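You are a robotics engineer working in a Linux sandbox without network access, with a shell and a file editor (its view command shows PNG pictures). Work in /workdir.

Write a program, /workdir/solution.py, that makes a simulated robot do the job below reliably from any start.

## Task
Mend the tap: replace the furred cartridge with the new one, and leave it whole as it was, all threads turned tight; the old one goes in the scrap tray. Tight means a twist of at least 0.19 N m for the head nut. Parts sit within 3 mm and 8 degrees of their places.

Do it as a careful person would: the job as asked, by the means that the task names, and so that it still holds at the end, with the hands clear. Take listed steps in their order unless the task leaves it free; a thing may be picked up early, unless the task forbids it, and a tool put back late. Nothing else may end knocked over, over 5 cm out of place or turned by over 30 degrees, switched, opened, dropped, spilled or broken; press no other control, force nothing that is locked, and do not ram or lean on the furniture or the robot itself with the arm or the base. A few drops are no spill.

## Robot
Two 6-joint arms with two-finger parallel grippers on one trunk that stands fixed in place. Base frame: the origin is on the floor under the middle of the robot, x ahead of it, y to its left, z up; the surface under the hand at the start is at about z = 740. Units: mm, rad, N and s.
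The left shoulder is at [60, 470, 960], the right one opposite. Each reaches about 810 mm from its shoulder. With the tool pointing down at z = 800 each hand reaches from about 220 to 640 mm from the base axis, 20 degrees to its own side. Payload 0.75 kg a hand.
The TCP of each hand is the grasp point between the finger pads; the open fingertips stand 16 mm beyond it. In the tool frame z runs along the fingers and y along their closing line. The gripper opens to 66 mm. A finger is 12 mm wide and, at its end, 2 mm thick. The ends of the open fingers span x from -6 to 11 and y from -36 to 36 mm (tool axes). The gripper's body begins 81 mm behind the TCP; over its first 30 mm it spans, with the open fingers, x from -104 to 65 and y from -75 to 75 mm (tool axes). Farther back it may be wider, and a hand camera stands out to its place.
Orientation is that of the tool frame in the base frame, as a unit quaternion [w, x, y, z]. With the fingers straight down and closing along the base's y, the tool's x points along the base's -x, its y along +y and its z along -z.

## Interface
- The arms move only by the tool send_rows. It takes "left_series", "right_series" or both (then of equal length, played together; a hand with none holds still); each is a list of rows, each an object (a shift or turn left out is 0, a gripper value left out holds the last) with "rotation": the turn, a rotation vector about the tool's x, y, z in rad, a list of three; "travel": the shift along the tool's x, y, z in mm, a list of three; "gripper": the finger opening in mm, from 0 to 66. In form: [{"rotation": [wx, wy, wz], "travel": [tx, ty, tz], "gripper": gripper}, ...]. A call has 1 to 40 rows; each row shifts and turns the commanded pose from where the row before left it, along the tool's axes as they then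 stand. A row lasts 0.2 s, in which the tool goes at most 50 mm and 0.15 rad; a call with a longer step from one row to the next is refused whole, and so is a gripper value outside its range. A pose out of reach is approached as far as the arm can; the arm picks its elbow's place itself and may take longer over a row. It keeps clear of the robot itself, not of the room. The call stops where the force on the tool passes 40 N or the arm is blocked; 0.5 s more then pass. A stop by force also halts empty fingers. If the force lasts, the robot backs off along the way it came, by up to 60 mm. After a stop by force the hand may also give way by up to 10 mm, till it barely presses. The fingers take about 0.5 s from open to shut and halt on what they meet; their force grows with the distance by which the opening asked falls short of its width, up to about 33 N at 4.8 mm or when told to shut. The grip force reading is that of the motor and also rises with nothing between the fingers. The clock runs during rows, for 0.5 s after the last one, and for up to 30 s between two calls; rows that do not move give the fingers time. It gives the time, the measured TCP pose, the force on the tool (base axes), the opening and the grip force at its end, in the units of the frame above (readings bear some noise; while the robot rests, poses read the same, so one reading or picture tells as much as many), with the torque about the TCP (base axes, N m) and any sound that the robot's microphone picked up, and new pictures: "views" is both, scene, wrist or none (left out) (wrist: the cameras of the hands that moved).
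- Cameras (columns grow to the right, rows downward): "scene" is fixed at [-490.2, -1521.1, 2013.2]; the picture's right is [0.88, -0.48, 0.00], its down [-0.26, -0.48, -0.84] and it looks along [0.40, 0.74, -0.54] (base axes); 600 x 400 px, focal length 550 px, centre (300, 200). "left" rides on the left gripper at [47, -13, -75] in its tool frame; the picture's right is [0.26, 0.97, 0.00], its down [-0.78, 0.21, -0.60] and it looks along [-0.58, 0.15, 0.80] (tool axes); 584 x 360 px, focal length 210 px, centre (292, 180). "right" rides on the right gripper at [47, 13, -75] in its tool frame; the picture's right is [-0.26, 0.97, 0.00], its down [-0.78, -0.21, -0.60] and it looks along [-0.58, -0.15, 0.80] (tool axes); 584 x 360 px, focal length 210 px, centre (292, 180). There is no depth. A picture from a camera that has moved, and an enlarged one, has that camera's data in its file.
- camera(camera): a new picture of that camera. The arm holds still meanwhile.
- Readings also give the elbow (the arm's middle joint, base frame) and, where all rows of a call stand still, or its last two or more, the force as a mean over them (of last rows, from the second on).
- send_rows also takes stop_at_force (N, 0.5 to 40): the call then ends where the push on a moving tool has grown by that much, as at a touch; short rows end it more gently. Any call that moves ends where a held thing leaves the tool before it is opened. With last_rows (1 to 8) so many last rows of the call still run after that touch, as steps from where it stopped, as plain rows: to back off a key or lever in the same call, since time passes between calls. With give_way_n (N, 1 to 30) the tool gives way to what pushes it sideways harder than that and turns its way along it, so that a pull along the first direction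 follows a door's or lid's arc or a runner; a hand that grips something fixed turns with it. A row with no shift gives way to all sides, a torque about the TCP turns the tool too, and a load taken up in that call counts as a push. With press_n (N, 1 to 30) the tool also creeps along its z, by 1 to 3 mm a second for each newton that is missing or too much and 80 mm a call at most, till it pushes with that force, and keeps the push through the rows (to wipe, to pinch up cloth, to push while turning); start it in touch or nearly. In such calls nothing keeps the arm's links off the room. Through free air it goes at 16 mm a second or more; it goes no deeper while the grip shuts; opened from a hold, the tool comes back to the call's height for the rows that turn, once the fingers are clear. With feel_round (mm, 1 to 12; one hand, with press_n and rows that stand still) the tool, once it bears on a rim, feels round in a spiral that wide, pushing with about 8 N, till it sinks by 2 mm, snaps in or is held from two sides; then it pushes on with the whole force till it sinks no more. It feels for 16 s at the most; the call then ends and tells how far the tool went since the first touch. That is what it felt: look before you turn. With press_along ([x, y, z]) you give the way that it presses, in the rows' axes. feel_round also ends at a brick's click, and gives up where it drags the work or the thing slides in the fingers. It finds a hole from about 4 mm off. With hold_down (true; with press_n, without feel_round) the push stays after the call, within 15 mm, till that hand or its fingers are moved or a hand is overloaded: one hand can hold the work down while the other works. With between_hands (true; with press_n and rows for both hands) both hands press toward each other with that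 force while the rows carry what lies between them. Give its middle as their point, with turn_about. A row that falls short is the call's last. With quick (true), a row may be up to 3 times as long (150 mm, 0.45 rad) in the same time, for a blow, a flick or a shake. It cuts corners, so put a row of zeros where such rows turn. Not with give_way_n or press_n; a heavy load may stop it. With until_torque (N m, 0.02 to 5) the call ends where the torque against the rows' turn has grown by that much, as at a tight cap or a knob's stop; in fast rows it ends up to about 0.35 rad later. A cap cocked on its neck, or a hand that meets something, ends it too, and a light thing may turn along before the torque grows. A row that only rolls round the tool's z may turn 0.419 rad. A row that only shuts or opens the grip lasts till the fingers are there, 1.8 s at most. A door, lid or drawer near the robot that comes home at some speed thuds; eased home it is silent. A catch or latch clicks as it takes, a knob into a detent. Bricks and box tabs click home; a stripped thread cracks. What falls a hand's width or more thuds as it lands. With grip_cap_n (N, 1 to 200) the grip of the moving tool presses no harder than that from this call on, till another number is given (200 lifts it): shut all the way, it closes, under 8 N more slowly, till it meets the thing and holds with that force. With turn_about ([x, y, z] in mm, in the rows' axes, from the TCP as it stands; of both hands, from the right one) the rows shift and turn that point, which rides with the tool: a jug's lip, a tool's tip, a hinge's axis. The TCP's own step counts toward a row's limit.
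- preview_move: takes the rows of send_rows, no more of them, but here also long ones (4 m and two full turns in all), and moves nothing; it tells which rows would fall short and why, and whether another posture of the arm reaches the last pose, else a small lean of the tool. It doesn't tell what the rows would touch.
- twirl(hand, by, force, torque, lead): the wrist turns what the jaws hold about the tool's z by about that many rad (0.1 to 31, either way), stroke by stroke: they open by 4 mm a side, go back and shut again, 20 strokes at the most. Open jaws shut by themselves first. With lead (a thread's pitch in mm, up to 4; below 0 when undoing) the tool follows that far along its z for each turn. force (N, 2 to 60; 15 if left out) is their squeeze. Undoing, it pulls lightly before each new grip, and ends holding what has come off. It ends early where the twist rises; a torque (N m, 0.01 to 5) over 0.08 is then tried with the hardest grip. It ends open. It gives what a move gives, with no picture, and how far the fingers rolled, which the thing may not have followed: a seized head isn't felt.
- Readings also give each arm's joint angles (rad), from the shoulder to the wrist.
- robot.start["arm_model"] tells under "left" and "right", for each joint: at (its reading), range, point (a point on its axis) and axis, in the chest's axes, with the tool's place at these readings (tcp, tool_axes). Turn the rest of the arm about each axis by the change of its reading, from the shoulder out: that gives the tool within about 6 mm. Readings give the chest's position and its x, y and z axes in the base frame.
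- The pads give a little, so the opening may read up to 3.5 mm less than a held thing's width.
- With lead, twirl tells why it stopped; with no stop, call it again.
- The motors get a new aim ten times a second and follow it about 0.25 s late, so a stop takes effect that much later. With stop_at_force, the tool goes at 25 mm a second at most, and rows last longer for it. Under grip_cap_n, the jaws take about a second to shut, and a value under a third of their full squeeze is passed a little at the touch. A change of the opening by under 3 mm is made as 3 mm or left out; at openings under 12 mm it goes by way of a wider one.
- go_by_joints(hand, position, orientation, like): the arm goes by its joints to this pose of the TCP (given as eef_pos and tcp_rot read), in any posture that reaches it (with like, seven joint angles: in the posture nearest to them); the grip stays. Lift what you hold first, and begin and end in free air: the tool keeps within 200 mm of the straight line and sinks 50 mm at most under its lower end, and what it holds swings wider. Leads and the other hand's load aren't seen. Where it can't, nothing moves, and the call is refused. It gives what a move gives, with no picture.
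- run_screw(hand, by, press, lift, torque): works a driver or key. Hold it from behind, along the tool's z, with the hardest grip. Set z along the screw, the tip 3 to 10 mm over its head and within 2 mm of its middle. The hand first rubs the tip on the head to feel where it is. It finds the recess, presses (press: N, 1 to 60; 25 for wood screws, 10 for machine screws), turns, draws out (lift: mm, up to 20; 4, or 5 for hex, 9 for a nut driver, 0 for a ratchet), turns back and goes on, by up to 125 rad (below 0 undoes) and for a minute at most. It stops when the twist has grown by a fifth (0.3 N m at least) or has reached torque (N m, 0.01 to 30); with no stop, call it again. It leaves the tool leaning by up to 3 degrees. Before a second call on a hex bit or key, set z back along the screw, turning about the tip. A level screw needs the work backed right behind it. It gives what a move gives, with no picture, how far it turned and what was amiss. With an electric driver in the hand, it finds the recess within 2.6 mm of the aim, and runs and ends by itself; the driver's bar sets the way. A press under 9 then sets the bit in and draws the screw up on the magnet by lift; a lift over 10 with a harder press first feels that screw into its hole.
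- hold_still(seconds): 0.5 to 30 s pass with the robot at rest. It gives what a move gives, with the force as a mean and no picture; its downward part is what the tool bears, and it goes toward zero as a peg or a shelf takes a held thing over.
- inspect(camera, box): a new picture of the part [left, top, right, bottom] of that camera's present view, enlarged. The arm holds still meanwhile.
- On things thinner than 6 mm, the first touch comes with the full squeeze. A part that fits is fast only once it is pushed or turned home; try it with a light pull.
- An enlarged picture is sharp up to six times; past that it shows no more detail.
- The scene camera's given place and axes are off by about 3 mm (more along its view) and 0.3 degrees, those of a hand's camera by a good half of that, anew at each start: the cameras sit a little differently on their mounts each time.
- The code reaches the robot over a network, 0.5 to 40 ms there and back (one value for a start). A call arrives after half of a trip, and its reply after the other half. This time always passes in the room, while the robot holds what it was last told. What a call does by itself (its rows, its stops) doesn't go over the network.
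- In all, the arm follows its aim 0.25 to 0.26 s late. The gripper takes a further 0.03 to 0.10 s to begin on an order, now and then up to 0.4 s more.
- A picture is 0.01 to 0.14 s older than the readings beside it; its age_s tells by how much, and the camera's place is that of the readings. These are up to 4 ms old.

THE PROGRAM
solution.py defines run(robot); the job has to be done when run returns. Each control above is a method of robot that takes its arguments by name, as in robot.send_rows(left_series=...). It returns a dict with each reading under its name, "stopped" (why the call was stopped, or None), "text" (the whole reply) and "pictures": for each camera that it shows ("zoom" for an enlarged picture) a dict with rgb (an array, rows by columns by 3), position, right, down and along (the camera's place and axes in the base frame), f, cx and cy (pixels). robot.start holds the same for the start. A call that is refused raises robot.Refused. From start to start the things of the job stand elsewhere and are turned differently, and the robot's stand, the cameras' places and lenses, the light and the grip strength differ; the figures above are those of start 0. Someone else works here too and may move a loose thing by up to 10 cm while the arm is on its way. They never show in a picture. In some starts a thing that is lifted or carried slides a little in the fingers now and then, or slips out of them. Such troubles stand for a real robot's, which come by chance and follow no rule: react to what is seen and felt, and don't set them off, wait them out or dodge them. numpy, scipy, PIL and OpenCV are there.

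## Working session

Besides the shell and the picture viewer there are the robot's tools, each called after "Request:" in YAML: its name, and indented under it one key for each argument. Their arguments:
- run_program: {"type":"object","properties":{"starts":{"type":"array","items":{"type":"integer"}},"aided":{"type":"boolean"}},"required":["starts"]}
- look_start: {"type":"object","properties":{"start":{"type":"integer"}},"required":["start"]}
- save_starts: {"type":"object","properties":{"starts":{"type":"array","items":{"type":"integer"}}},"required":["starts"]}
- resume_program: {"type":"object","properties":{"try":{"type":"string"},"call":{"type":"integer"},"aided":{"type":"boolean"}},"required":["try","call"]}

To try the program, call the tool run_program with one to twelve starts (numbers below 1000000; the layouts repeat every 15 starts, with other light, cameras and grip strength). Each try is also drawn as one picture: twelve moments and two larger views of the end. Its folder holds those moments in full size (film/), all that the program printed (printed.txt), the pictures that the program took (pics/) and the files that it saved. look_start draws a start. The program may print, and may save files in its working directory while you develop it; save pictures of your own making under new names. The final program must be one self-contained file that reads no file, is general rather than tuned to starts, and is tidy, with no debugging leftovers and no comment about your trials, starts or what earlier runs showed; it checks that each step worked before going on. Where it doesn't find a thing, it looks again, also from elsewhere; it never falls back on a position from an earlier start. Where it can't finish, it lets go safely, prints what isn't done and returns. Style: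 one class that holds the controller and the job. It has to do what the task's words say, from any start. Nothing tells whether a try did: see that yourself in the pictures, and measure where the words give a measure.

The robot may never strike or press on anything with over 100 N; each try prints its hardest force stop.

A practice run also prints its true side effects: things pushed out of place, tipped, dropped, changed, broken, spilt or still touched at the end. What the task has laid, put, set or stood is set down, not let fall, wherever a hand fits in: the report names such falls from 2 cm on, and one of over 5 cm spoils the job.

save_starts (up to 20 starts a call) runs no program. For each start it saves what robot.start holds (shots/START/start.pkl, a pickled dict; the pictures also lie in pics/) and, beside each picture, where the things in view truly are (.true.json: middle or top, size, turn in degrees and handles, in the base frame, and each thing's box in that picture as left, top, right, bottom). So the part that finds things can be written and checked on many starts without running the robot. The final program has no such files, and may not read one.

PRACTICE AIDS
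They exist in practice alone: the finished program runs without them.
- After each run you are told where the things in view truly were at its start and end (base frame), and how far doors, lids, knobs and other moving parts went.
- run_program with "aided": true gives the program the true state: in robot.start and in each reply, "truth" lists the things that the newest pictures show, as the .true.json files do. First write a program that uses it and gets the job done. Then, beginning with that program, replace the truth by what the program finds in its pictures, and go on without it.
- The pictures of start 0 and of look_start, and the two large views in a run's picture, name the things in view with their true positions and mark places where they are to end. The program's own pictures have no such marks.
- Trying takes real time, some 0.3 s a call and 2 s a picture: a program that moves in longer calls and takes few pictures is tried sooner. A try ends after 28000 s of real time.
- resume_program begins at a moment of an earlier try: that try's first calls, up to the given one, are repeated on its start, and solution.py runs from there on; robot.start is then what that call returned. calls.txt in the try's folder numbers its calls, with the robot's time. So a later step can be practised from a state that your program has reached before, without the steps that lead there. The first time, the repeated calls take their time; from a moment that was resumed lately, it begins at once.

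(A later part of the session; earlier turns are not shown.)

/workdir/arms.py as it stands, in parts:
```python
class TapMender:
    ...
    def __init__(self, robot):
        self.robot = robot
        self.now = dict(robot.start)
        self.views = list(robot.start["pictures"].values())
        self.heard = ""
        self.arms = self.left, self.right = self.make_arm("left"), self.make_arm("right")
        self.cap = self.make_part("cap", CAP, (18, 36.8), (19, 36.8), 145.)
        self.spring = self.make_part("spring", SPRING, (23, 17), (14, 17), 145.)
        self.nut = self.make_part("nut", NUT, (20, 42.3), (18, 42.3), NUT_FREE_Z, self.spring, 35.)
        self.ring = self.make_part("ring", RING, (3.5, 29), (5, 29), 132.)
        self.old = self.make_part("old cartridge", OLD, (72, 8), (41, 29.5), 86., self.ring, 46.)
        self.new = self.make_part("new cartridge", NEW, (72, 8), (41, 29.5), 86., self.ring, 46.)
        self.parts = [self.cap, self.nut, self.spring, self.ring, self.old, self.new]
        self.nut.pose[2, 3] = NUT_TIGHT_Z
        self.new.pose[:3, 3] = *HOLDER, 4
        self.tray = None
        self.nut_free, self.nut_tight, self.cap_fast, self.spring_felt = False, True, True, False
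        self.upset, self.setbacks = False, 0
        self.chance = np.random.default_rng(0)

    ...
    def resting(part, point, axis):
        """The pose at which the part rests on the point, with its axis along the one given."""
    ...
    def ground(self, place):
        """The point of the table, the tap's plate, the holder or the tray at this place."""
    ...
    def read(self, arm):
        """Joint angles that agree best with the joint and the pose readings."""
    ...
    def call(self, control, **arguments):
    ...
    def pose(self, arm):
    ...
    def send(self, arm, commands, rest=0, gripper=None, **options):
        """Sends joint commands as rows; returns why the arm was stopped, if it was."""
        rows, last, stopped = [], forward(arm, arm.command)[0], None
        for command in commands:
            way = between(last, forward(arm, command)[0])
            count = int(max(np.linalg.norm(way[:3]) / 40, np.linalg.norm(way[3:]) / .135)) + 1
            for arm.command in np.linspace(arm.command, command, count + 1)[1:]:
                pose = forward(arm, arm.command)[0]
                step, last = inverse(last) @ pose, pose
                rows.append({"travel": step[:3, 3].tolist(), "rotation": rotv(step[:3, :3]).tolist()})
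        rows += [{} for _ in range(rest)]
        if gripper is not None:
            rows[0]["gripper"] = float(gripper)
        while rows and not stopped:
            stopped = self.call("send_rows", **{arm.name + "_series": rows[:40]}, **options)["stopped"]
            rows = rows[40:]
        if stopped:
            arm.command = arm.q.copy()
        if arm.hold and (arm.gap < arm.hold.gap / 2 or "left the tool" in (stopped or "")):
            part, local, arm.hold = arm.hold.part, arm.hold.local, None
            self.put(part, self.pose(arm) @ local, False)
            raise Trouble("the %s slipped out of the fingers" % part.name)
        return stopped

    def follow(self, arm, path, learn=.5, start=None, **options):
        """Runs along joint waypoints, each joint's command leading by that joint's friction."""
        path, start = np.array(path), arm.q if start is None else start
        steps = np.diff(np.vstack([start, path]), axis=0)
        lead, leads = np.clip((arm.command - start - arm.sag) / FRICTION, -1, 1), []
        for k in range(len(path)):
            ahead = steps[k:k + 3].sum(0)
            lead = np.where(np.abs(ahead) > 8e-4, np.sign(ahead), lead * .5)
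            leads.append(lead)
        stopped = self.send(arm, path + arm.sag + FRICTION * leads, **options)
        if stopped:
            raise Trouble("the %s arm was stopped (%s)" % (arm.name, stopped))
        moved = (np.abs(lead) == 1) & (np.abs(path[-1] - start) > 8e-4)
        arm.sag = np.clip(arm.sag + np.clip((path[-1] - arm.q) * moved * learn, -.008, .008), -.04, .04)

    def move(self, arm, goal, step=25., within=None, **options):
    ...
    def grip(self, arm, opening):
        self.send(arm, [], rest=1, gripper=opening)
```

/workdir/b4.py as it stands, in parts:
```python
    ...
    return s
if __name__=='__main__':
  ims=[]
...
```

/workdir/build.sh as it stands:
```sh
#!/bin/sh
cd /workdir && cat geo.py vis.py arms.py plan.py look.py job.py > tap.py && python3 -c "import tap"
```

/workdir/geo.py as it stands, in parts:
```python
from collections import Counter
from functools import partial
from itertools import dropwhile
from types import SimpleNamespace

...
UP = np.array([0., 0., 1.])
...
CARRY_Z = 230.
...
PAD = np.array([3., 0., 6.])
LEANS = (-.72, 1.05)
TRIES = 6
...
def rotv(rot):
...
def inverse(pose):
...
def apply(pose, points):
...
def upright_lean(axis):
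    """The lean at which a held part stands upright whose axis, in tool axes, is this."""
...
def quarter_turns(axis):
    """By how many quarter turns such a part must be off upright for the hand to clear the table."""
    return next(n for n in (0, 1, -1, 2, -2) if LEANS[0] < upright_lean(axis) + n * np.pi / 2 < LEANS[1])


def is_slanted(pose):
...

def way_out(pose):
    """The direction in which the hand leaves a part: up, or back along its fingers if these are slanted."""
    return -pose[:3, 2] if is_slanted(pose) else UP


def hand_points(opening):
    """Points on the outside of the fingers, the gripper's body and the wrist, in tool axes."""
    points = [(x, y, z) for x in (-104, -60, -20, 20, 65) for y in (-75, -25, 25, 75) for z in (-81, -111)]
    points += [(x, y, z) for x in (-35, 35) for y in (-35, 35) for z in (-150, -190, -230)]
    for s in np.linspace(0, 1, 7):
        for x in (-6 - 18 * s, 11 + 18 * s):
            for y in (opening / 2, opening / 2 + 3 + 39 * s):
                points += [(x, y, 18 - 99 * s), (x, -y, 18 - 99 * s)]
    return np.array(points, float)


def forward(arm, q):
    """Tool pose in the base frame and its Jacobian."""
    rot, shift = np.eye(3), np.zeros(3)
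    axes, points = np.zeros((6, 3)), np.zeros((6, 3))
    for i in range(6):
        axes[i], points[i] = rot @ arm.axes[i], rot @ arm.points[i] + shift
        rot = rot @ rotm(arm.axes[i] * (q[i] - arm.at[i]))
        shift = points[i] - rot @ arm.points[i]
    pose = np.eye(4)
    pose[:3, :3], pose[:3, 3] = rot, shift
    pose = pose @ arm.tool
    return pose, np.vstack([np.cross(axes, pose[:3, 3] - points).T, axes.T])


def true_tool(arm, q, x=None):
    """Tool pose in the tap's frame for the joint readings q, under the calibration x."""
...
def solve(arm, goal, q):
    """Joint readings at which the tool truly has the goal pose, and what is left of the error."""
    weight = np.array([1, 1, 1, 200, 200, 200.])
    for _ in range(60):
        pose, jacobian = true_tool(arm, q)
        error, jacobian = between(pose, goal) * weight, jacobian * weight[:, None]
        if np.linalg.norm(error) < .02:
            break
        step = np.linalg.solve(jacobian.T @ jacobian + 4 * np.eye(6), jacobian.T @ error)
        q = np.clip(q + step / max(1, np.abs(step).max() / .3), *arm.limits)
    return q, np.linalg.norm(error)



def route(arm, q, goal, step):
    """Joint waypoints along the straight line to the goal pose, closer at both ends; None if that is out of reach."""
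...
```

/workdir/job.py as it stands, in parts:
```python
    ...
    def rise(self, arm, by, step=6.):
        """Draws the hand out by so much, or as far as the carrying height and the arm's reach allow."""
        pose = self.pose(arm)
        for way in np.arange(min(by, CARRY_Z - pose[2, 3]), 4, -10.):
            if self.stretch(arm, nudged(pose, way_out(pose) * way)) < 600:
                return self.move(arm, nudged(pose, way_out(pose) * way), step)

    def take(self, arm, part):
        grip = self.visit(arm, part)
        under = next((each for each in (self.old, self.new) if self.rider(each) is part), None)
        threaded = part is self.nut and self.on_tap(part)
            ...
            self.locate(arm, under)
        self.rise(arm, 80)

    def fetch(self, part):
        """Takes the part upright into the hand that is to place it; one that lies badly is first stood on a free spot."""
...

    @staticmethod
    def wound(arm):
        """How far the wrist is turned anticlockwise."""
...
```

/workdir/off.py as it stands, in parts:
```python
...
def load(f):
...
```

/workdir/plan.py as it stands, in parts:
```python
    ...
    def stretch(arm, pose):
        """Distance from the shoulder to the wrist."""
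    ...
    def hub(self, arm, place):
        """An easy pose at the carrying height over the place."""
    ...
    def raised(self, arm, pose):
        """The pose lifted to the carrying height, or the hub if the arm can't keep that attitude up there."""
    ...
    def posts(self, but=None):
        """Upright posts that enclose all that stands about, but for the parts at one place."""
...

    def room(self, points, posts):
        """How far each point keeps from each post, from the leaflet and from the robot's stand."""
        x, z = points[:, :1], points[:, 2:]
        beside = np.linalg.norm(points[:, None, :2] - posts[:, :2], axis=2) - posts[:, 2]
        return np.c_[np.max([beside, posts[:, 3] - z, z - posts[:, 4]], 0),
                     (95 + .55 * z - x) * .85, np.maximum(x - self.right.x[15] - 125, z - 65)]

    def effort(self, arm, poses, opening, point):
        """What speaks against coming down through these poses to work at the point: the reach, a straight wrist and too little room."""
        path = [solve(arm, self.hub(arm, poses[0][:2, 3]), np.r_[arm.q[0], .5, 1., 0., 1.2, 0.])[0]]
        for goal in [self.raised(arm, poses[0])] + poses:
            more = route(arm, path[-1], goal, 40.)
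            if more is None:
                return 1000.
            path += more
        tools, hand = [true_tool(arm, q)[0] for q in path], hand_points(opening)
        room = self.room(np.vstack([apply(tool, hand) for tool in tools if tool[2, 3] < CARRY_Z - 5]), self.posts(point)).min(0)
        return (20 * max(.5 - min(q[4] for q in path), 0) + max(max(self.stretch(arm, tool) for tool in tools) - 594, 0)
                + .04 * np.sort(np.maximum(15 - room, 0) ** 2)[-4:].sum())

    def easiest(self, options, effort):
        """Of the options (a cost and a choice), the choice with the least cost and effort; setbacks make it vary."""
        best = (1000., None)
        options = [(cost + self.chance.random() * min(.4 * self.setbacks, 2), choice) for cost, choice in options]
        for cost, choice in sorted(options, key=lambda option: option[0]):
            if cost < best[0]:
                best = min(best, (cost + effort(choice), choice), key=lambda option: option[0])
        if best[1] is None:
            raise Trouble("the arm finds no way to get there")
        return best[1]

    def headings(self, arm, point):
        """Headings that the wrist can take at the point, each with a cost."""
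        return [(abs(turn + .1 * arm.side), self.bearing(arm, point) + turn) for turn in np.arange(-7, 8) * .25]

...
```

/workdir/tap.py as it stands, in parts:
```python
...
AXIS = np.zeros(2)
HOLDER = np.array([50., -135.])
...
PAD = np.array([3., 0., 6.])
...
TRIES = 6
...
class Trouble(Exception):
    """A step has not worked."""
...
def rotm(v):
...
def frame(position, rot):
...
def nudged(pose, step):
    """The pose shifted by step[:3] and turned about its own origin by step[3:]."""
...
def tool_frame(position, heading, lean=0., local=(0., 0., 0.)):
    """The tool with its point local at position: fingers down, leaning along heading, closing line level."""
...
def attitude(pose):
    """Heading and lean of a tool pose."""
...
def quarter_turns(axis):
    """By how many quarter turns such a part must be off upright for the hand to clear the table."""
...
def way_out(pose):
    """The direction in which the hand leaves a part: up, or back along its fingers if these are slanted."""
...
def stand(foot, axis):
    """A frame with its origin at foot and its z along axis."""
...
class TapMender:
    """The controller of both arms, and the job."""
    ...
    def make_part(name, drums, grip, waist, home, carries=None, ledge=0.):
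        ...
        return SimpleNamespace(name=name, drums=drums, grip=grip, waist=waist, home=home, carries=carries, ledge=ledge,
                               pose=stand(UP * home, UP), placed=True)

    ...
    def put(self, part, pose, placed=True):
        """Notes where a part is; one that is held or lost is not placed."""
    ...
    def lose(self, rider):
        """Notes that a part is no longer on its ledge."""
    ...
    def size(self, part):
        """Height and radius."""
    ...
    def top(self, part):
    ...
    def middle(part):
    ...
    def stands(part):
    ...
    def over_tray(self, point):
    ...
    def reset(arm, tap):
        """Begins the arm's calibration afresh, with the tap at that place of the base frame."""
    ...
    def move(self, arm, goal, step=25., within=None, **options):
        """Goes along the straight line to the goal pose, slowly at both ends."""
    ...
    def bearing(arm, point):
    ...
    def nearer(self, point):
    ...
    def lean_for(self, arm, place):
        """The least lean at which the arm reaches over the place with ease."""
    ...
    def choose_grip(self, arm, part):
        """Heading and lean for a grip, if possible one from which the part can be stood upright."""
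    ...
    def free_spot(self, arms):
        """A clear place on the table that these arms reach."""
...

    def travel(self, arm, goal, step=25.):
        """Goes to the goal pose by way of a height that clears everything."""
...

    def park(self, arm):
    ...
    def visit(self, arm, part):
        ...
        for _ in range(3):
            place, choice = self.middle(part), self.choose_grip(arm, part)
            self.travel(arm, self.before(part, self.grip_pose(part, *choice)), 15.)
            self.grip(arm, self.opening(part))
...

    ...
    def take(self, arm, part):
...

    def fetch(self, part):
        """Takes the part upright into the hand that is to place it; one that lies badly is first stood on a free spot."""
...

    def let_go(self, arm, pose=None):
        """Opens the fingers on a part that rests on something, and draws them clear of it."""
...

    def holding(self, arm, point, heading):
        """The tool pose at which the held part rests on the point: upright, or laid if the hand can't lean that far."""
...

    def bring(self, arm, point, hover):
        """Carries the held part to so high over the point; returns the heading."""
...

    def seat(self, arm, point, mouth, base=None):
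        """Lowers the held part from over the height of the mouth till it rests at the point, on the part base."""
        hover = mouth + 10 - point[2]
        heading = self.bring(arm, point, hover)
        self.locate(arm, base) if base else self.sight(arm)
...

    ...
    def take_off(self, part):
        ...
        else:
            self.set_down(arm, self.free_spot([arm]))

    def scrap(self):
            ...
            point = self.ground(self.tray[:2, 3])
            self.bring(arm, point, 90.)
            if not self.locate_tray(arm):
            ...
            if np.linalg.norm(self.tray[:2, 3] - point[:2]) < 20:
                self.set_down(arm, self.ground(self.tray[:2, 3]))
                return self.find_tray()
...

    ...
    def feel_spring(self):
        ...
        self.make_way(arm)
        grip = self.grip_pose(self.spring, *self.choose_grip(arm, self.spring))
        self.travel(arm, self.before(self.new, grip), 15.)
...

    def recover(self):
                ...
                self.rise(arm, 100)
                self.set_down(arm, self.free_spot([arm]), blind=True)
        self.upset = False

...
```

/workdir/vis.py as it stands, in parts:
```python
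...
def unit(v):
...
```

```bash
cd /workdir && mkdir -p old/v3 && cp geo.py vis.py arms.py plan.py look.py job.py old/v3/ && python3 - <<'E'
def sub(f,*pairs):
    s=open(f).read()
    for a,b in pairs:
        assert s.count(a)==1,(f,a,s.count(a))
        s=s.replace(a,b)
    open(f,'w').write(s)
def cut(f,a,b,new):
    s=open(f).read(); i=s.index(a); j=s.index(b,i) if b else len(s); open(f,'w').write(s[:i]+new+s[j:])
open('ed.py','w').write('''def sub(f,*pairs):
    s=open(f).read()
    for a,b in pairs:
        assert s.count(a)==1,(f,a,s.count(a))
        s=s.replace(a,b)
    open(f,'w').write(s)
def cut(f,a,b,new):
    s=open(f).read(); i=s.index(a); j=s.index(b,i) if b else len(s); open(f,'w').write(s[:i]+new+s[j:])
''')
sub('geo.py',("LEANS = (-.72, 1.05)","LEANS = (-.6, .85)"),
 ("if LEANS[0] < upright_lean(axis) + n * np.pi / 2 < LEANS[1])","if LEANS[0] - .22 < upright_lean(axis) + n * np.pi / 2 < LEANS[1] + .22)"),
 ("    return q, np.linalg.norm(error)\n\n\n\n","    return q, np.linalg.norm(error)\n\n\n"),
 ("from itertools import dropwhile\n","from functools import lru_cache\nfrom itertools import dropwhile\n"))
sub('geo.py',("from functools import partial\nfrom functools import lru_cache\n","from functools import lru_cache, partial\n"))
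cut('geo.py',"def hand_points(","def forward(",'''@lru_cache(None)
def hand_points(opening):
    """Points on the outside of the fingers, the gripper's body and the wrist, in tool axes."""
    points = [(x, y, z) for x in np.linspace(-104, 65, 8) for y in np.linspace(-75, 75, 7) for z in (-81, -111)
              if z == -81 or x in (-104, 65) or abs(y) == 75]
    points += [(x, y, z) for x in (-35, 35) for y in (-35, 35) for z in (-150, -190, -230)]
    for s in np.linspace(0, 1, 7):
        for x in (-6 - 18 * s, 11 + 18 * s):
            for y in (opening / 2, opening / 2 + 3 + 39 * s):
                points += [(x, y, 18 - 99 * s), (x, -y, 18 - 99 * s)]
    return np.array(points, float)


''')
sub('arms.py',("(23, 17), (14, 17), 145.)","(23, 17), (16, 17), 145.)"),
 ('''            stopped = self.call("send_rows", **{arm.name + "_series": rows[:40]}, **options)["stopped"]
            rows = rows[40:]
''','''            reply, rows = self.call("send_rows", **{arm.name + "_series": rows[:40]}, **options), rows[40:]
            stopped = reply["stopped"] or ("out of reach" if "out of reach" in reply["text"] else None)
'''),
 ('''        arm.sag = np.clip(arm.sag + np.clip((path[-1] - arm.q) * moved * learn, -.008, .008), -.04, .04)
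''','''        sag = arm.sag + np.clip((path[-1] - arm.q) * moved * learn, -.008, .008)
        arm.sag = np.clip(sag, -.025, .025)
        arm.command = arm.command - (sag - arm.sag)  # more than that is no sag, but an error in the command as reckoned
'''),
 ('''    @staticmethod
    def is_at(''','''    def at_rest(self, part, pose):
        """The pose to which the part settles on the ground from this one: standing, upturned or lying."""
        axis = unit(np.round(pose[2, 2]) * UP if abs(pose[2, 2]) > .7 else pose[:3, 2] * [1, 1, 0])
        return self.resting(part, self.ground(apply(pose, UP * part.waist[0])[:2]), axis)

    @staticmethod
    def is_at('''),
 ("        self.send(arm, [], rest=1, gripper=opening)\n\n\n","        self.send(arm, [], rest=1, gripper=opening)\n\n"))
cut('plan.py',"    def room(self","    def headings(",'''    def room(self, points, posts):
        """How far the points keep from each post, from the leaflet, from the robot's stand and from its trunk."""
        x, y, z = points.T[..., None]
        beside = np.hypot(x - posts[:, 0], y - posts[:, 1]) - posts[:, 2]
        ahead, aside = x - self.right.x[15] - 115, np.abs(y - self.right.x[16] - self.left.points[1, 1]) - 200
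        return np.c_[np.maximum(beside, np.maximum(posts[:, 3] - z, z - posts[:, 4])),
                     (95 + .55 * z - x) * .85, np.maximum(ahead, np.minimum(z - 65, aside))]

    def crowding(self, tools, opening, posts):
        """A cost for the hand's want of room in these poses."""
        room = self.room(np.vstack([apply(tool, hand_points(round(opening))) for tool in tools]), posts).min(0)
        return .04 * np.sort(np.maximum(15 - room, 0) ** 2)[-4:].sum()

    def effort(self, arm, poses, opening, posts):
        """What speaks against coming down through these poses: the reach, a straight wrist and too little room."""
        path = [solve(arm, self.hub(arm, poses[0][:2, 3]), np.r_[arm.q[0], .5, 1., 0., 1.2, 0.])[0]]
        for goal in [self.raised(arm, poses[0])] + poses:
            more = route(arm, path[-1], goal, 40.)
            if more is None:
                return np.inf
            path += more
        tools = [true_tool(arm, q)[0] for q in path]
        return (40 * max(.5 - min(q[4] for q in path), 0) + max(max(self.stretch(arm, tool) for tool in tools) - 594, 0)
                + self.crowding([tool for tool in tools if tool[2, 3] < CARRY_Z - 5], opening, posts))

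    def easiest(self, options, cost, bound=100.):
        """The least cost and its choice, of options that are a floor under the cost and a choice; setbacks make it vary."""
        best = bound, None
        for floor, choice in sorted(options, key=lambda option: option[0])[:300]:
            if floor < best[0]:
                best = min(best, (cost(choice) + self.chance.random() * min(.4 * self.setbacks, 2), choice), key=lambda each: each[0])
        return best

''')
E
```

```text
Traceback (most recent call last):
  File "<stdin>", line 37, in <module>
  File "<stdin>", line 4, in sub
AssertionError: ('arms.py', '        self.send(arm, [], rest=1, gripper=opening)\n\n\n', 0)
```

```bash
cd /workdir && python3 - <<'E'
from ed import *
sub('arms.py',("(23, 17), (14, 17), 145.)","(23, 17), (16, 17), 145.)"),
 ("pose=stand(UP * home, UP), placed=True)","pose=stand(UP * home, UP), placed=True, times_laid=0)"),
 ('''            stopped = self.call("send_rows", **{arm.name + "_series": rows[:40]}, **options)["stopped"]
            rows = rows[40:]
''','''            reply, rows = self.call("send_rows", **{arm.name + "_series": rows[:40]}, **options), rows[40:]
            stopped = reply["stopped"] or ("out of reach" if "out of reach" in reply["text"] else None)
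'''),
 ('''        arm.sag = np.clip(arm.sag + np.clip((path[-1] - arm.q) * moved * learn, -.008, .008), -.04, .04)
''','''        sag = arm.sag + np.clip((path[-1] - arm.q) * moved * learn, -.008, .008)
        arm.sag = np.clip(sag, -.025, .025)
        arm.command = arm.command - (sag - arm.sag)  # more than that is no sag but an error in the reckoned command
'''),
 ('''    @staticmethod
    def is_at(''','''    def at_rest(self, part, pose):
        """The pose to which the part settles on the ground from this one: standing, upturned or lying."""
        axis = unit(np.round(pose[2, 2]) * UP if abs(pose[2, 2]) > .7 else pose[:3, 2] * [1, 1, 0])
        return self.resting(part, self.ground(apply(pose, UP * part.waist[0])[:2]), axis)

    @staticmethod
    def is_at('''))
s=open('arms.py').read().rstrip('\n')+'\n\n'; open('arms.py','w').write(s)
s=open('plan.py').read().strip('\n')+'\n\n'; open('plan.py','w').write(s)
cut('plan.py',"    def room(self","    def travel(",'''    def room(self, points, posts):
        """How far the points keep from each post, the leaflet, the robot's stand and trunk, and the neighbouring work."""
        x, y, z = points.T[..., None]
        beside = np.hypot(x - posts[:, 0], y - posts[:, 1]) - posts[:, 2]
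        ahead, aside = x - self.right.x[15] - 115, np.abs(y - self.right.x[16] + self.right.points[1, 1]) - 200
        return np.c_[np.maximum(beside, np.maximum(posts[:, 3] - z, z - posts[:, 4])), (95 + .55 * z - x) * .85,
                     np.maximum(ahead, np.minimum(z - 65, aside)), np.maximum(y + 300, np.minimum(z - 10, np.maximum(40 - x, z - 110)))]

    def effort(self, arm, poses, opening, posts):
        """What speaks against coming down through these poses: the reach, a straight wrist and too little room."""
        path = [solve(arm, self.hub(arm, poses[0][:2, 3]), np.r_[arm.q[0], .5, 1., 0., 1.2, 0.])[0]]
        for goal in [self.raised(arm, poses[0])] + poses:
            more = route(arm, path[-1], goal, 40.)
            if more is None:
                return np.inf
            path += more
        tools, hand = [true_tool(arm, q)[0] for q in path], hand_points(round(opening))
        room = self.room(np.vstack([apply(tool, hand) for tool in tools if tool[2, 3] < CARRY_Z - 5]), posts).min(0)
        return (30 * max(.5 - min(q[4] for q in path), 0) + max(max(self.stretch(arm, tool) for tool in tools) - 594, 0)
                + .04 * np.sort(np.maximum(15 - room, 0) ** 2)[-4:].sum())

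    def rank(self, options, effort):
        """Of the options (a cost and a choice), the least sum of cost and effort and its choice; setbacks make it vary."""
        best, least = (200., None), min(cost for cost, _ in options)
        options = [(cost - least + self.chance.random() * min(.4 * self.setbacks, 2), choice) for cost, choice in options]
        for cost, choice in sorted(options, key=lambda option: option[0])[:600]:
            if cost < best[0]:
                best = min(best, (cost + effort(choice), choice), key=lambda option: option[0])
        return best

    def easiest(self, options, effort):
        choice = self.rank(options, effort)[1]
        if choice is None:
            raise Trouble("the arm finds no way to get there")
        return choice

    def headings(self, arm, point):
        """Headings that the wrist can take at the point, each with a cost."""
        return [(abs(turn + .1 * arm.side), self.bearing(arm, point) + turn) for turn in np.arange(-7, 8) * .25]

    def grip_pose(self, part, heading, lean):
        """The tool's pose for a grip on the part, clear of the ground; a flat ring is taken with the fingertips."""
        local = [3.5 + 8 * lean, 0, 16] if part is self.ring and self.stands(part) else PAD
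        pose = tool_frame(apply(part.pose, UP * self.hold_place(part)[0]), heading, lean, local)
        return nudged(pose, UP * max(2.5 - self.clearance(pose), 0))

    def clearance(self, tool):
        """The height of the hand's lowest point over the ground under the fingers."""
        return apply(tool, hand_points(0))[:, 2].min() - self.ground(tool[:2, 3])[2]

    def hold_place(self, part):
        return part.grip if self.stands(part) else part.waist

    def opening(self, part):
        return min(self.hold_place(part)[1] + 22, 64)

    def before(self, part, grip):
        """The pose from which the hand looks at the part and goes in for that grip."""
        return nudged(grip, way_out(grip) * (self.top(part) + 34 - grip[2, 3]))

    def holding(self, arm, point, heading):
        """The tool pose at which the held part rests on the point: upright, or laid if the hand can't lean that far."""
        hold = arm.hold
        lean = np.clip(upright_lean(hold.local[:3, 2]) + hold.tilt, *LEANS)
        axis = tool_frame(point, heading, lean)[:3, :3] @ hold.local[:3, 2]
        return tool_frame(self.resting(hold.part, point, axis)[:3, 3], heading, lean, hold.local[:3, 3])

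    def grips(self, arm, part):
        """Options of heading and lean for a grip, and their effort; those cost more from which the part can't be stood up."""
        point, axis = self.middle(part), part.pose[:3, 2]
        usual, posts, options = max(arm.lean, self.lean_for(arm, point)), self.posts(point), []
        along = [(0., np.arctan2(axis[1], axis[0]) + turn) for turn in (0, np.pi)]
        for cost, heading in self.headings(arm, point) if abs(axis[2]) > .96 else along:
            for lean in [usual] if self.is_at(part, AXIS) or self.is_at(part, HOLDER) else [usual, .3, .6, -.3, *LEANS]:
                local = tool_frame(point, heading, lean)[:3, :3].T @ axis
                turns = quarter_turns(local)
                leaning = (lean != usual) + 2 * abs(lean - usual) + 2 * abs(upright_lean(local) + turns * np.pi / 2 - usual)
                options.append((cost + leaning + abs(turns) * (part is not self.old) * (12 + 10 * part.times_laid), (heading, lean)))

        def effort(choice):
            grip = self.grip_pose(part, *choice)
            return self.effort(arm, [self.before(part, grip), grip], self.opening(part), posts)

        return options, effort

    def placings(self, arm, spots, hover, taker=None):
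        """Options of point and heading for the held part, and their effort, with that of the arm that is to take it there."""
        hold = arm.hold

        def effort(choice):
            point, heading = choice
            poses = [self.holding(arm, point + UP * height, heading) for height in (hover, 0)]
            total = self.effort(arm, poses, hold.gap + 20, self.posts(point))
            if taker and total < 30:
                self.put(hold.part, self.at_rest(hold.part, poses[1] @ hold.local), False)
                return total + self.rank(*self.grips(taker, hold.part))[0]
            return total + 30 * bool(taker)

        return [(cost + more, (point, heading)) for cost, point in spots for more, heading in self.headings(arm, point)], effort

    def free_spots(self, arms):
        """Clear points of the table, each with a cost that grows where these arms reach it badly."""
        grid = np.array([(x, y) for x in range(-190, 31, 20) for y in range(-255, 236, 20)], float)
        room = np.min([self.room(np.c_[grid, np.full(len(grid), z)], self.posts()).min(1) for z in (20., 70.)], 0)
        return [(.02 * abs(x + 70) + .01 * abs(y + 135) + max(58 - free, 0) + max(140 - np.hypot(x, y), 0)
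                 + sum(20 * max(self.lean_for(arm, (x, y)) - .2, 0) for arm in arms), np.array([x, y, 0.]))
                for (x, y), free in zip(grid, room) if free > 30 and not self.over_tray([x, y, 0])]

''')
cut('job.py',"    def holding(","    def seat(",'''    def bring(self, arm, spots, hover, taker=None):
        """Carries the held part to so high over the best of the spots; returns that point and the heading."""
        point, heading = self.easiest(*self.placings(arm, spots, hover, taker))
        self.travel(arm, self.holding(arm, point + UP * hover, heading), 15.)
        return point, heading

    def set_down(self, arm, spots, taker=None, blind=False):
        """Sets the held part down on the best of the spots; blind, it feels for the ground from higher up."""
        part, (point, heading) = arm.hold.part, self.bring(arm, spots, 35., taker)
        if not blind:
            self.check_hold(arm)
            self.move(arm, self.holding(arm, point + UP * 12, heading), 8., 2.)
        self.lower(arm, self.holding(arm, point - UP * 15 * blind, heading))
        self.let_go(arm, self.at_rest(part, self.pose(arm) @ arm.hold.local))
        part.times_laid = 0 if self.stands(part) else part.times_laid + 1
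        self.visit(arm, part)

    def set_aside(self, arm, blind=False):
        """Sets the held part down on a free spot where the hand that is to place it can take it well."""
        owner = self.owner(arm.hold.part)
        self.set_down(arm, self.free_spots([arm, owner]), owner, blind)

''')
sub('job.py',("self.choose_grip(arm, part)\n","self.easiest(*self.grips(arm, part))\n"),
 ("*self.choose_grip(arm, self.spring))","*self.easiest(*self.grips(arm, self.spring)))"),
 ("heading = self.bring(arm, point, hover)","heading = self.bring(arm, [(0., point)], hover)[1]"),
 ("self.set_down(arm, self.free_spot([arm]))","self.set_aside(arm)"),
 ("self.set_down(arm, self.free_spot([arm]), blind=True)","self.set_aside(arm, blind=True)"),
 ("self.bring(arm, point, 90.)","self.bring(arm, [(0., point)], 90.)"),
 ("self.set_down(arm, self.ground(self.tray[:2, 3]))","self.set_down(arm, [(0., self.ground(self.tray[:2, 3]))])"))
cut('job.py',"    def fetch(","    def let_go(",'''    def owner(self, part):
        return self.left if part is self.old else self.right

    def fetch(self, part):
        """Takes the part upright into the hand that is to place it; one that lies badly is first stood on a free spot."""
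        owner = self.owner(part)
        for _ in range(TRIES):
            place = self.middle(part)
            arm = owner if self.lean_for(owner, place) < max(owner.lean, .3) + .15 else self.nearer(place)
            self.take(arm, part)
            if arm is owner and (part is self.old or owner.lean - .2 < upright_lean(arm.hold.local[:3, 2]) < .7):
                return arm
            self.set_aside(arm)
        raise Trouble("the %s cannot be taken upright" % part.name)

''')
E
./build.sh; cat > kin.py <<'E'
# kinematic dry run of the planner
import sys,time,pickle,numpy as np,tap
from tap import *
from multiprocessing import Pool
np.set_printoptions(precision=1,suppress=True,linewidth=200)
TAP={0:(396,-90),1:(446,-40),2:(396,10),4:(396,-40),7:(446,-90),9:(396,60)}
TRAY={0:(393,121,-94),1:(401,134,-57),2:(358,209,-87),4:(414,162,-109),7:(445,129,-94),9:(312,262,-90)}
class K(TapMender):
    def __init__(s,k):
        super().__init__(SimpleNamespace(start=pickle.load(open(f'/workdir/shots/{k}/start.pkl','rb'))))
        for a in s.arms: s.reset(a,np.array(TAP[k],float)); a.lean=s.lean_for(a,AXIS)
        t=TRAY[k]; s.tray=frame(np.r_[np.array(t[:2])-TAP[k],0],rotm(UP*np.radians(t[2]+90)))
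        s.log=[]; s.minroom=99; s.minq4=9; s.skip=None
        for a in s.arms: s.park(a)
        s.minroom=99; s.minq4=9
    def follow(s,arm,path,**k):
        for q in path:
            T=true_tool(arm,q)[0]; H=hand_points(round(arm.gap)); H=H[H[:,2]<-20]
            if T[2,3]<225: s.minroom=min(s.minroom,s.room(apply(T,H),s.posts(s.skip)).min(),apply(T,H)[:,2].min())
            s.minq4=min(s.minq4,q[4])
        arm.q=np.array(path[-1]); arm.command=arm.q.copy()
    def settle(s,*a,**k): pass
    def relax(s,arm): pass
    def grip(s,arm,o): arm.gap=o if o else s.hold_place(s.part)[1]
    def locate(s,arm,part): pass
    def check_hold(s,arm): pass
    def sight(s,arm): pass
    def lower(s,arm,goal,**k): s.move(arm,goal); return 0.
    def feel_ring(s,arm,grip): s.move(arm,grip)
    def visit(s,arm,part): s.skip=s.middle(part); return super().visit(arm,part)
    def close_on(s,arm,part):
        super().close_on(arm,part); h,l=attitude(s.pose(arm)); s.log.append(f'{arm.name[0]}G{l:.1f}')
    def let_go(s,arm,pose=None):
        h,l=attitude(s.pose(arm)); s.log.append(f'R{l:.1f}@{s.pose(arm)[0,3]:.0f},{s.pose(arm)[1,3]:.0f}'); s.skip=apply(pose,UP*arm.hold.part.waist[0]); super().let_go(arm,pose)
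def case(seed):
    r=np.random.default_rng(seed); k=r.choice(list(TAP)); s=K(k); name=['cap','nut','spring','new','old','cap','nut'][seed%7]; p=s.part=getattr(s,name)
    if name!='cap': s.put(s.cap,stand(np.array([-70,-135,0.]),UP))
    if name in('new','old'):
        s.put(s.nut,stand(np.array([-70,-215,0.]),UP)); s.put(s.ring,nudged(s.new.pose,UP*46))
    if name=='new': s.put(s.old,stand(s.ground(s.tray[:2,3]),UP))
    if name=='spring': s.lose(s.spring)
    s.put(p,p.pose,False); a=r.uniform(0,6.3); axis=-UP if seed%7>4 else np.array([np.cos(a),np.sin(a),0])
    while True:
        xy=np.array([r.uniform(-150,60),r.uniform(-250,60) if name!='old' else r.uniform(-60,230)]); pose=s.resting(p,s.ground(xy),axis); h,rad=s.size(p)
        if s.room(apply(pose,UP*np.linspace(0,h,5)[:,None]),s.posts()).min()>rad and not s.over_tray(np.r_[xy,0]): break
    s.put(p,pose); t=time.time(); res='ok'
    try:
        arm=s.fetch(p); s.skip=None
        if p is s.old: s.set_down(arm,[(0.,s.ground(s.tray[:2,3]))])
    except Trouble as e: res=str(e)
    return f'{seed:3d} L{k} {name:6s} {xy.round()} {np.degrees(a):3.0f} t={time.time()-t:3.0f} room={s.minroom:3.0f} q4={s.minq4:.2f} {res} '+' '.join(s.log)
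if __name__=='__main__':
    for l in Pool(2).imap(case,range(int(sys.argv[1]),int(sys.argv[2]))): print(l,flush=True)
E
export OMP_NUM_THREADS=1 OPENBLAS_NUM_THREADS=1; timeout 560 python3 kin.py 0 28
```

```text
  0 L9 cap    [-141. -245.]  97 t= 25 room=  5 q4=0.53 the right arm cannot reach that far rG0.9 R0.8@-70,-218 rG0.8
  1 L2 nut    [-120.   44.] 343 t= 37 room= -7 q4=0.49 ok rG0.2 R0.2@-70,-213 rG-0.6 R0.8@-70,-218 rG0.2
  2 L9 spring [  21. -222.] 108 t= 62 room= -3 q4=0.48 ok rG0.3 R0.3@-70,-214 rG0.9 R-0.6@-88,-202 rG0.4
  3 L7 new    [-130. -116.]  85 t=167 room=  6 q4=0.53 ok rG0.3 R0.3@-171,-234 rG-0.6 R0.8@-130,-79 rG0.0
  4 L7 old    [33. 98.] 185 t=  2 room= -4 q4=0.61 ok lG0.7 R0.6@-1,220
  5 L7 cap    [ -42. -161.] 292 t= 30 room= -7 q4=0.55 ok rG0.9 R-0.6@-70,-189 rG0.8 R-0.6@-88,-189 rG0.0
  6 L2 nut    [ 57. -54.] 124 t= 39 room= -7 q4=0.45 ok rG0.9 R-0.6@-70,-209 rG0.9 R-0.6@-70,-209 rG0.2
  7 L9 cap    [-87.  21.] 324 t=  0 room= 99 q4=9.00 the arm finds no way to get there 
  8 L7 nut    [-111. -190.] 356 t=  5 room= 14 q4=0.51 ok rG-0.0 R0.0@-69,-212 rG-0.6 R0.8@-71,-217 rG0.0
  9 L2 spring [-144. -114.] 104 t= 15 room= -6 q4=0.48 ok rG0.6 R0.6@-70,-216 rG-0.6 R0.8@-70,-226 rG0.2
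 10 L7 new    [-61.  47.]  75 t=152 room=-18 q4=0.49 ok rG0.0 R0.0@-150,-212 rG-0.6 R0.8@-130,-79 rG0.0
 11 L0 old    [-135.  -22.] 180 t=  1 room= 99 q4=9.00 the arm finds no way to get there 
 12 L4 cap    [-110. -194.] 342 t= 22 room= -5 q4=0.55 ok rG0.8 R-0.6@-69,-189 rG0.9 R-0.6@-69,-209 rG0.0
 13 L9 nut    [-134.   43.] 309 t= 60 room=-12 q4=0.38 ok rG0.6 R0.6@-70,-216 rG0.9 R-0.6@-70,-209 rG0.9 R-0.6@-89,-209 rG0.4
 14 L0 cap    [-15. -80.] 130 t= 17 room= -5 q4=0.51 ok rG-0.3 R-0.3@-69,-170 rG-0.6 R0.8@-70,-158 rG0.0
 15 L9 nut    [ -78. -236.] 294 t= 81 room=  9 q4=0.53 ok rG0.4 R0.4@-70,-235 rG-0.6 R0.8@-70,-218 rG0.4
 16 L4 spring [-130. -142.] 155 t=  4 room= 11 q4=0.51 ok rG0.0 R0.0@-70,-212 rG0.8 R-0.6@-68,-202 rG0.0
 17 L7 new    [-97. -63.]  58 t=169 room=  6 q4=0.35 ok rG0.3 R0.3@-150,-236 rG-0.6 R0.8@-130,-79 rG0.0
 18 L9 old    [-91. -36.] 259 t=  1 room= -0 q4=0.55 ok lG0.3 R0.3@-84,201
 19 L4 cap    [ -92. -231.] 334 t= 30 room=  1 q4=0.60 ok rG-0.6 R0.8@-70,-218 rG0.8 R-0.6@-69,-209 rG0.0
 20 L9 nut    [-124.  -88.] 166 t= 54 room=  5 q4=0.55 ok rG0.9 R-0.6@-70,-209 rG0.9 R-0.6@-89,-209 rG0.4
 21 L1 cap    [ -61. -215.] 219 t=  7 room= 16 q4=0.49 ok rG0.2 R0.2@-70,-133 rG-0.6 R0.8@-70,-138 rG0.2
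 22 L7 nut    [-131.  -48.]  72 t=  6 room=  9 q4=0.51 ok rG-0.0 R0.0@-69,-212 rG-0.6 R0.8@-71,-217 rG0.0
 23 L0 spring [-123. -215.] 232 t=  9 room= 11 q4=0.45 ok rG0.0 R0.0@-70,-212 rG0.8 R-0.6@-70,-201 rG0.0
```

```bash
cd /workdir && python3 - <<'E'
from ed import *
cut('plan.py',"    def effort(self","    def easiest(",'''    def effort(self, arm, poses, opening, posts, bound):
        """What speaks against coming down through these poses: too little room, the reach and a straight wrist."""
        def crowding(tools):
            room = self.room(np.vstack([apply(tool, hand_points(round(opening))) for tool in tools]), posts).min(0)
            return .04 * np.sort(np.maximum(15 - room, 0) ** 2)[-4:].sum()

        if crowding(poses) > bound:
            return np.inf
        path = [solve(arm, self.hub(arm, poses[0][:2, 3]), np.r_[arm.q[0], .5, 1., 0., 1.2, 0.])[0]]
        for goal in [self.raised(arm, poses[0])] + poses:
            more = route(arm, path[-1], goal, 40.)
            if more is None:
                return np.inf
            path += more
        tools = [true_tool(arm, q)[0] for q in path]
        return (30 * max(.5 - min(q[4] for q in path), 0) + max(max(self.stretch(arm, tool) for tool in tools) - 594, 0)
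                + crowding([tool for tool in tools if tool[2, 3] < CARRY_Z - 5]))

    def rank(self, options, effort, bound=300.):
        """Of the options (a cost and a choice), the least sum of cost and effort and its choice; setbacks make it vary."""
        best, least = None, min(cost for cost, _ in options)
        options = [(cost - least + self.chance.random() * min(.4 * self.setbacks, 2), choice) for cost, choice in options]
        for tried, (cost, choice) in enumerate(sorted(options, key=lambda option: option[0])):
            if cost + .01 * tried < bound:
                total = cost + effort(choice, bound - cost)
                bound, best = (total, choice) if total < bound else (bound, best)
        return bound, best

''')
sub('plan.py',('''        def effort(choice):
            grip = self.grip_pose(part, *choice)
            return self.effort(arm, [self.before(part, grip), grip], self.opening(part), posts)
''','''        def effort(choice, bound):
            grip = self.grip_pose(part, *choice)
            return self.effort(arm, [self.before(part, grip), grip], self.opening(part), posts, bound)
'''),('''        def effort(choice):
            point, heading = choice''','''        def effort(choice, bound):
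            point, heading = choice'''),
('''self.posts(point))
            if taker and total < 30:
''','''self.posts(point), bound)
            if taker and total < bound:
'''),('''                return total + self.rank(*self.grips(taker, hold.part))[0]
            return total + 30 * bool(taker)
''','''                total += self.rank(*self.grips(taker, hold.part), bound - total + 1)[0]
            return total
'''))
sub('kin.py',("            if T[2,3]<225: s.minroom=min(s.minroom,s.room(apply(T,H),s.posts(s.skip)).min(),apply(T,H)[:,2].min())\n",
'''            if T[2,3]<225:
                P=s.posts(s.skip); R=s.room(apply(T,H),P); i,j=np.unravel_index(R.argmin(),R.shape)
                if R.min()<s.minroom: s.minroom=R.min(); s.why=f"[{len(s.log)}:{'>'.join(f.name for f in traceback.extract_stack()[-4:-2])} {P[j,[0,1,4]].round() if j<len(P) else ['leaf','stand','next'][j-len(P)]} h{H[i].round()}]"
'''),("import sys,","import traceback,sys,"),("q4={s.minq4:.2f} {res} '","q4={s.minq4:.2f} {s.why if s.minroom<2 else \"\"} {res} '"),("res=str(e)","res=str(e)+'>'.join(f.name for f in traceback.extract_tb(e.__traceback__))"),("linewidth=200)","linewidth=200,formatter={'float':lambda v:'%.0f'%v})"))
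E
./build.sh; export OMP_NUM_THREADS=1 OPENBLAS_NUM_THREADS=1; timeout 560 python3 kin.py 0 16
```

```text
  0 L9 cap    [-141 -245]  97 t=  7 room=  5 q4=0.53  the right arm cannot reach that farcase>fetch>take>rise>move rG0.9 R0.8@-70,-218 rG0.8
  1 L2 nut    [-120 44] 343 t=  7 room= -7 q4=0.49 [1:bring>travel stand h[65 75 -111]] ok rG0.2 R0.2@-70,-213 rG-0.6 R0.8@-70,-218 rG0.2
  2 L9 spring [21 -222] 108 t=  6 room= -3 q4=0.48 [1:take>rise [50 -135 95] h[65 50 -81]] ok rG0.3 R0.3@-70,-214 rG0.9 R-0.6@-88,-202 rG0.4
  3 L7 new    [-130 -116]  85 t= 13 room=  6 q4=0.39  ok rG0.3 R0.3@-170,-194 rG-0.6 R0.8@-130,-79 rG0.0
  4 L7 old    [33 98] 185 t=  1 room= -4 q4=0.61 [0:fetch>take [0 0 120] h[-7 -75 -81]] ok lG0.7 R0.6@-1,220
  5 L7 cap    [-42 -161] 292 t=  6 room= -4 q4=0.55 [2:let_go>rise [0 0 120] h[-104 -50 -111]] ok rG0.9 R-0.6@-70,-189 rG0.8 R-0.6@-70,-189 rG0.0
  6 L2 nut    [57 -54] 124 t=  4 room= -7 q4=0.45 [1:take>rise [50 -135 95] h[20 -21 -32]] ok rG0.9 R-0.6@-70,-209 rG0.9 R-0.6@-70,-209 rG0.2
  7 L9 cap    [-87 21] 324 t=  1 room= 99 q4=9.00  the arm finds no way to get therecase>fetch>take>visit>visit>easiest 
  8 L7 nut    [-111 -190] 356 t=  3 room= 14 q4=0.51  ok rG-0.0 R0.0@-69,-212 rG-0.6 R0.8@-71,-217 rG0.0
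  9 L2 spring [-144 -114] 104 t=  4 room= -6 q4=0.48 [1:bring>travel stand h[-104 75 -81]] ok rG0.6 R0.6@-70,-216 rG-0.6 R0.8@-70,-226 rG0.2
 10 L7 new    [-61 47]  75 t=  6 room=-18 q4=0.49 [0:fetch>take [0 0 120] h[29 -68 -81]] ok rG0.0 R0.0@-150,-212 rG-0.6 R0.8@-130,-79 rG0.0
 11 L0 old    [-135 -22] 180 t=  0 room= 99 q4=9.00  the arm finds no way to get therecase>fetch>take>visit>visit>easiest 
 12 L4 cap    [-110 -194] 342 t=  4 room= -5 q4=0.55 [2:let_go>rise [0 0 120] h[-104 -50 -111]] ok rG0.8 R-0.6@-69,-189 rG0.9 R-0.6@-69,-189 rG0.0
 13 L9 nut    [-134 43] 309 t=  7 room=-12 q4=0.38 [1:take>rise [-95 0 100] h[20 -44 -32]] ok rG0.6 R0.6@-70,-216 rG0.9 R-0.6@-70,-209 rG0.9 R-0.6@-89,-209 rG0.4
 14 L0 cap    [-15 -80] 130 t=  3 room= -5 q4=0.51 [0:fetch>take [50 -135 95] h[-56 25 -81]] ok rG-0.3 R-0.3@-69,-170 rG-0.6 R0.8@-70,-158 rG0.0
 15 L9 nut    [-78 -236] 294 t=  8 room=  9 q4=0.53  ok rG0.4 R0.4@-70,-235 rG-0.6 R0.8@-70,-218 rG0.4
```

```bash
cd /workdir && python3 - <<'E'
from ed import *
sub('job.py',('''        self.rise(arm, 80)

    def owner''','''        if is_slanted(grip):
            self.move(arm, self.before(part, grip), 6.)
        else:
            self.rise(arm, 80)

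    def owner'''),
('''        """Draws the hand out by so much, or as far as the carrying height and the arm's reach allow."""''','''        """Lifts the hand by so much, or as far as the carrying height and the arm's reach allow."""'''),
('''            if self.stretch(arm, nudged(pose, way_out(pose) * way)) < 600:
                return self.move(arm, nudged(pose, way_out(pose) * way), step)
''','''            if self.stretch(arm, nudged(pose, UP * way)) < 600 and route(arm, arm.q, nudged(pose, UP * way), 40.):
                return self.move(arm, nudged(pose, UP * way), step)
'''))
sub('plan.py',('''        return nudged(grip, way_out(grip) * (self.top(part) + 34 - grip[2, 3]))''','''        return nudged(grip, (-grip[:3, 2] if is_slanted(grip) else UP) * (self.top(part) + 34 - grip[2, 3]))'''))
cut('geo.py',"def way_out(","@lru_cache","")
E
./build.sh; cat > /tmp/k.py <<'E'
import sys; sys.path.insert(0,'/workdir')
import kin
from kin import *
def easiest(s,options,effort):
    for c,ch in options: print(np.round(ch,2).tolist(),round(c,1),round(effort(ch,1e9),1))
    raise Trouble('x')
K.easiest=easiest
for k in(7,11): print(case(k))
E
python3 /tmp/k.py; cat > solution.py <<'E'
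import sys; sys.path.insert(0,'/workdir')
from dbg import *
import re
def run(robot):
    s=TapMender(robot); out=open('probe.txt','w')
    for arm in (s.right,):
        P0=forward(arm,arm.q)[0]
        for z in (775,860,970):
            for y in (0,-100,-200,-280):
                row=[]
                for turn in (0,1.2):
                    lim=None
                    for x in range(330,150,-10):
                        b=np.arctan2(y+470,x-60); G=tool_frame([x,y,z],b*0+turn if turn else 0.); st=inverse(P0)@G
                        t=robot.preview_move(right_series=[{'travel':st[:3,3].tolist(),'rotation':rotv(st[:3,:3]).tolist()}])['text']
                        if 'short' in t and 'short by' in t or 'meet' in t:
                            H=apply(G,hand_points(60)); lim=(x,int(H[:,0].min())); print(z,y,turn,x,t[:300],file=out); break
                    row.append(lim)
                print(z,y,row)
E
```

```text
[-0.63, 0.4] 12.0 inf
[-0.63, 0.3] 13.4 inf
[-0.63, 0.6] 13.8 inf
[-0.63, -0.3] 15.8 inf
[-0.63, -0.6] 4.1 inf
[-0.63, 0.85] 14.8 inf
[2.51, 0.4] 12.0 inf
[2.51, 0.3] 13.4 inf
[2.51, 0.6] 13.8 inf
[2.51, -0.3] 15.8 inf
[2.51, -0.6] 17.0 inf
[2.51, 0.85] 4.1 inf
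  7 L9 cap    [-87 21] 324 t=  1 room= 99 q4=9.00  xcase>fetch>take>visit>visit>easiest 
[-3.14, 0.55] 0.0 inf
[-3.14, 0.3] 2.0 inf
[-3.14, 0.6] 1.2 inf
[-3.14, -0.3] 4.4 inf
[-3.14, -0.6] 4.1 inf
[-3.14, 0.85] 2.2 inf
[0.0, 0.55] 0.0 inf
[0.0, 0.3] 2.0 inf
[0.0, 0.6] 1.2 inf
[0.0, -0.3] 4.4 inf
[0.0, -0.6] 5.6 inf
[0.0, 0.85] 4.1 inf
 11 L0 old    [-135 -22] 180 t=  0 room= 99 q4=9.00  xcase>fetch>take>visit>visit>easiest 
```

Request:
run_program:
  starts: [0]
  aided: true

```text
start 0: the program ran to its end; ended at 6 s after 354 calls; force stops 0; side effects: none; picture: runs/030_start0/film.png
truly, at the start (base frame, mm): new cartridge middle [446.0, -225.0, 789.0], turned -90.0 degrees; head nut middle [396.0, -90.0, 871.0], turned -90.0 degrees; push cap middle [396.0, -90.0, 904.0], turned -90.0 degrees; scrap top [393.0, 121.0, 744.0], turned -94.0 degrees; scrap tray middle [393.0, 121.0, 755.0], turned -94.0 degrees; leaflet middle [591.0, -19.0, 873.0], turned -88.0 degrees
truly, at the end (base frame, mm): new cartridge middle [446.0, -225.0, 789.0], turned -90.0 degrees; head nut middle [396.0, -90.0, 871.0], turned -90.0 degrees; push cap middle [396.0, -90.0, 904.0], turned -90.0 degrees; scrap top [393.0, 121.0, 744.0], turned -94.0 degrees; scrap tray middle [393.0, 121.0, 755.0], turned -94.0 degrees; leaflet middle [591.0, -19.0, 873.0], turned -88.0 degrees
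775 0 [(200, 135), (230, 136)]
775 -100 [(200, 135), (230, 136)]
775 -200 [(200, 135), (230, 136)]
775 -280 [(200, 135), (230, 136)]
860 0 [None, None]
860 -100 [None, None]
860 -200 [None, None]
860 -280 [None, None]
970 0 [(330, 265), (330, 236)]
970 -100 [None, None]
970 -200 [None, None]
970 -280 [None, None]
```

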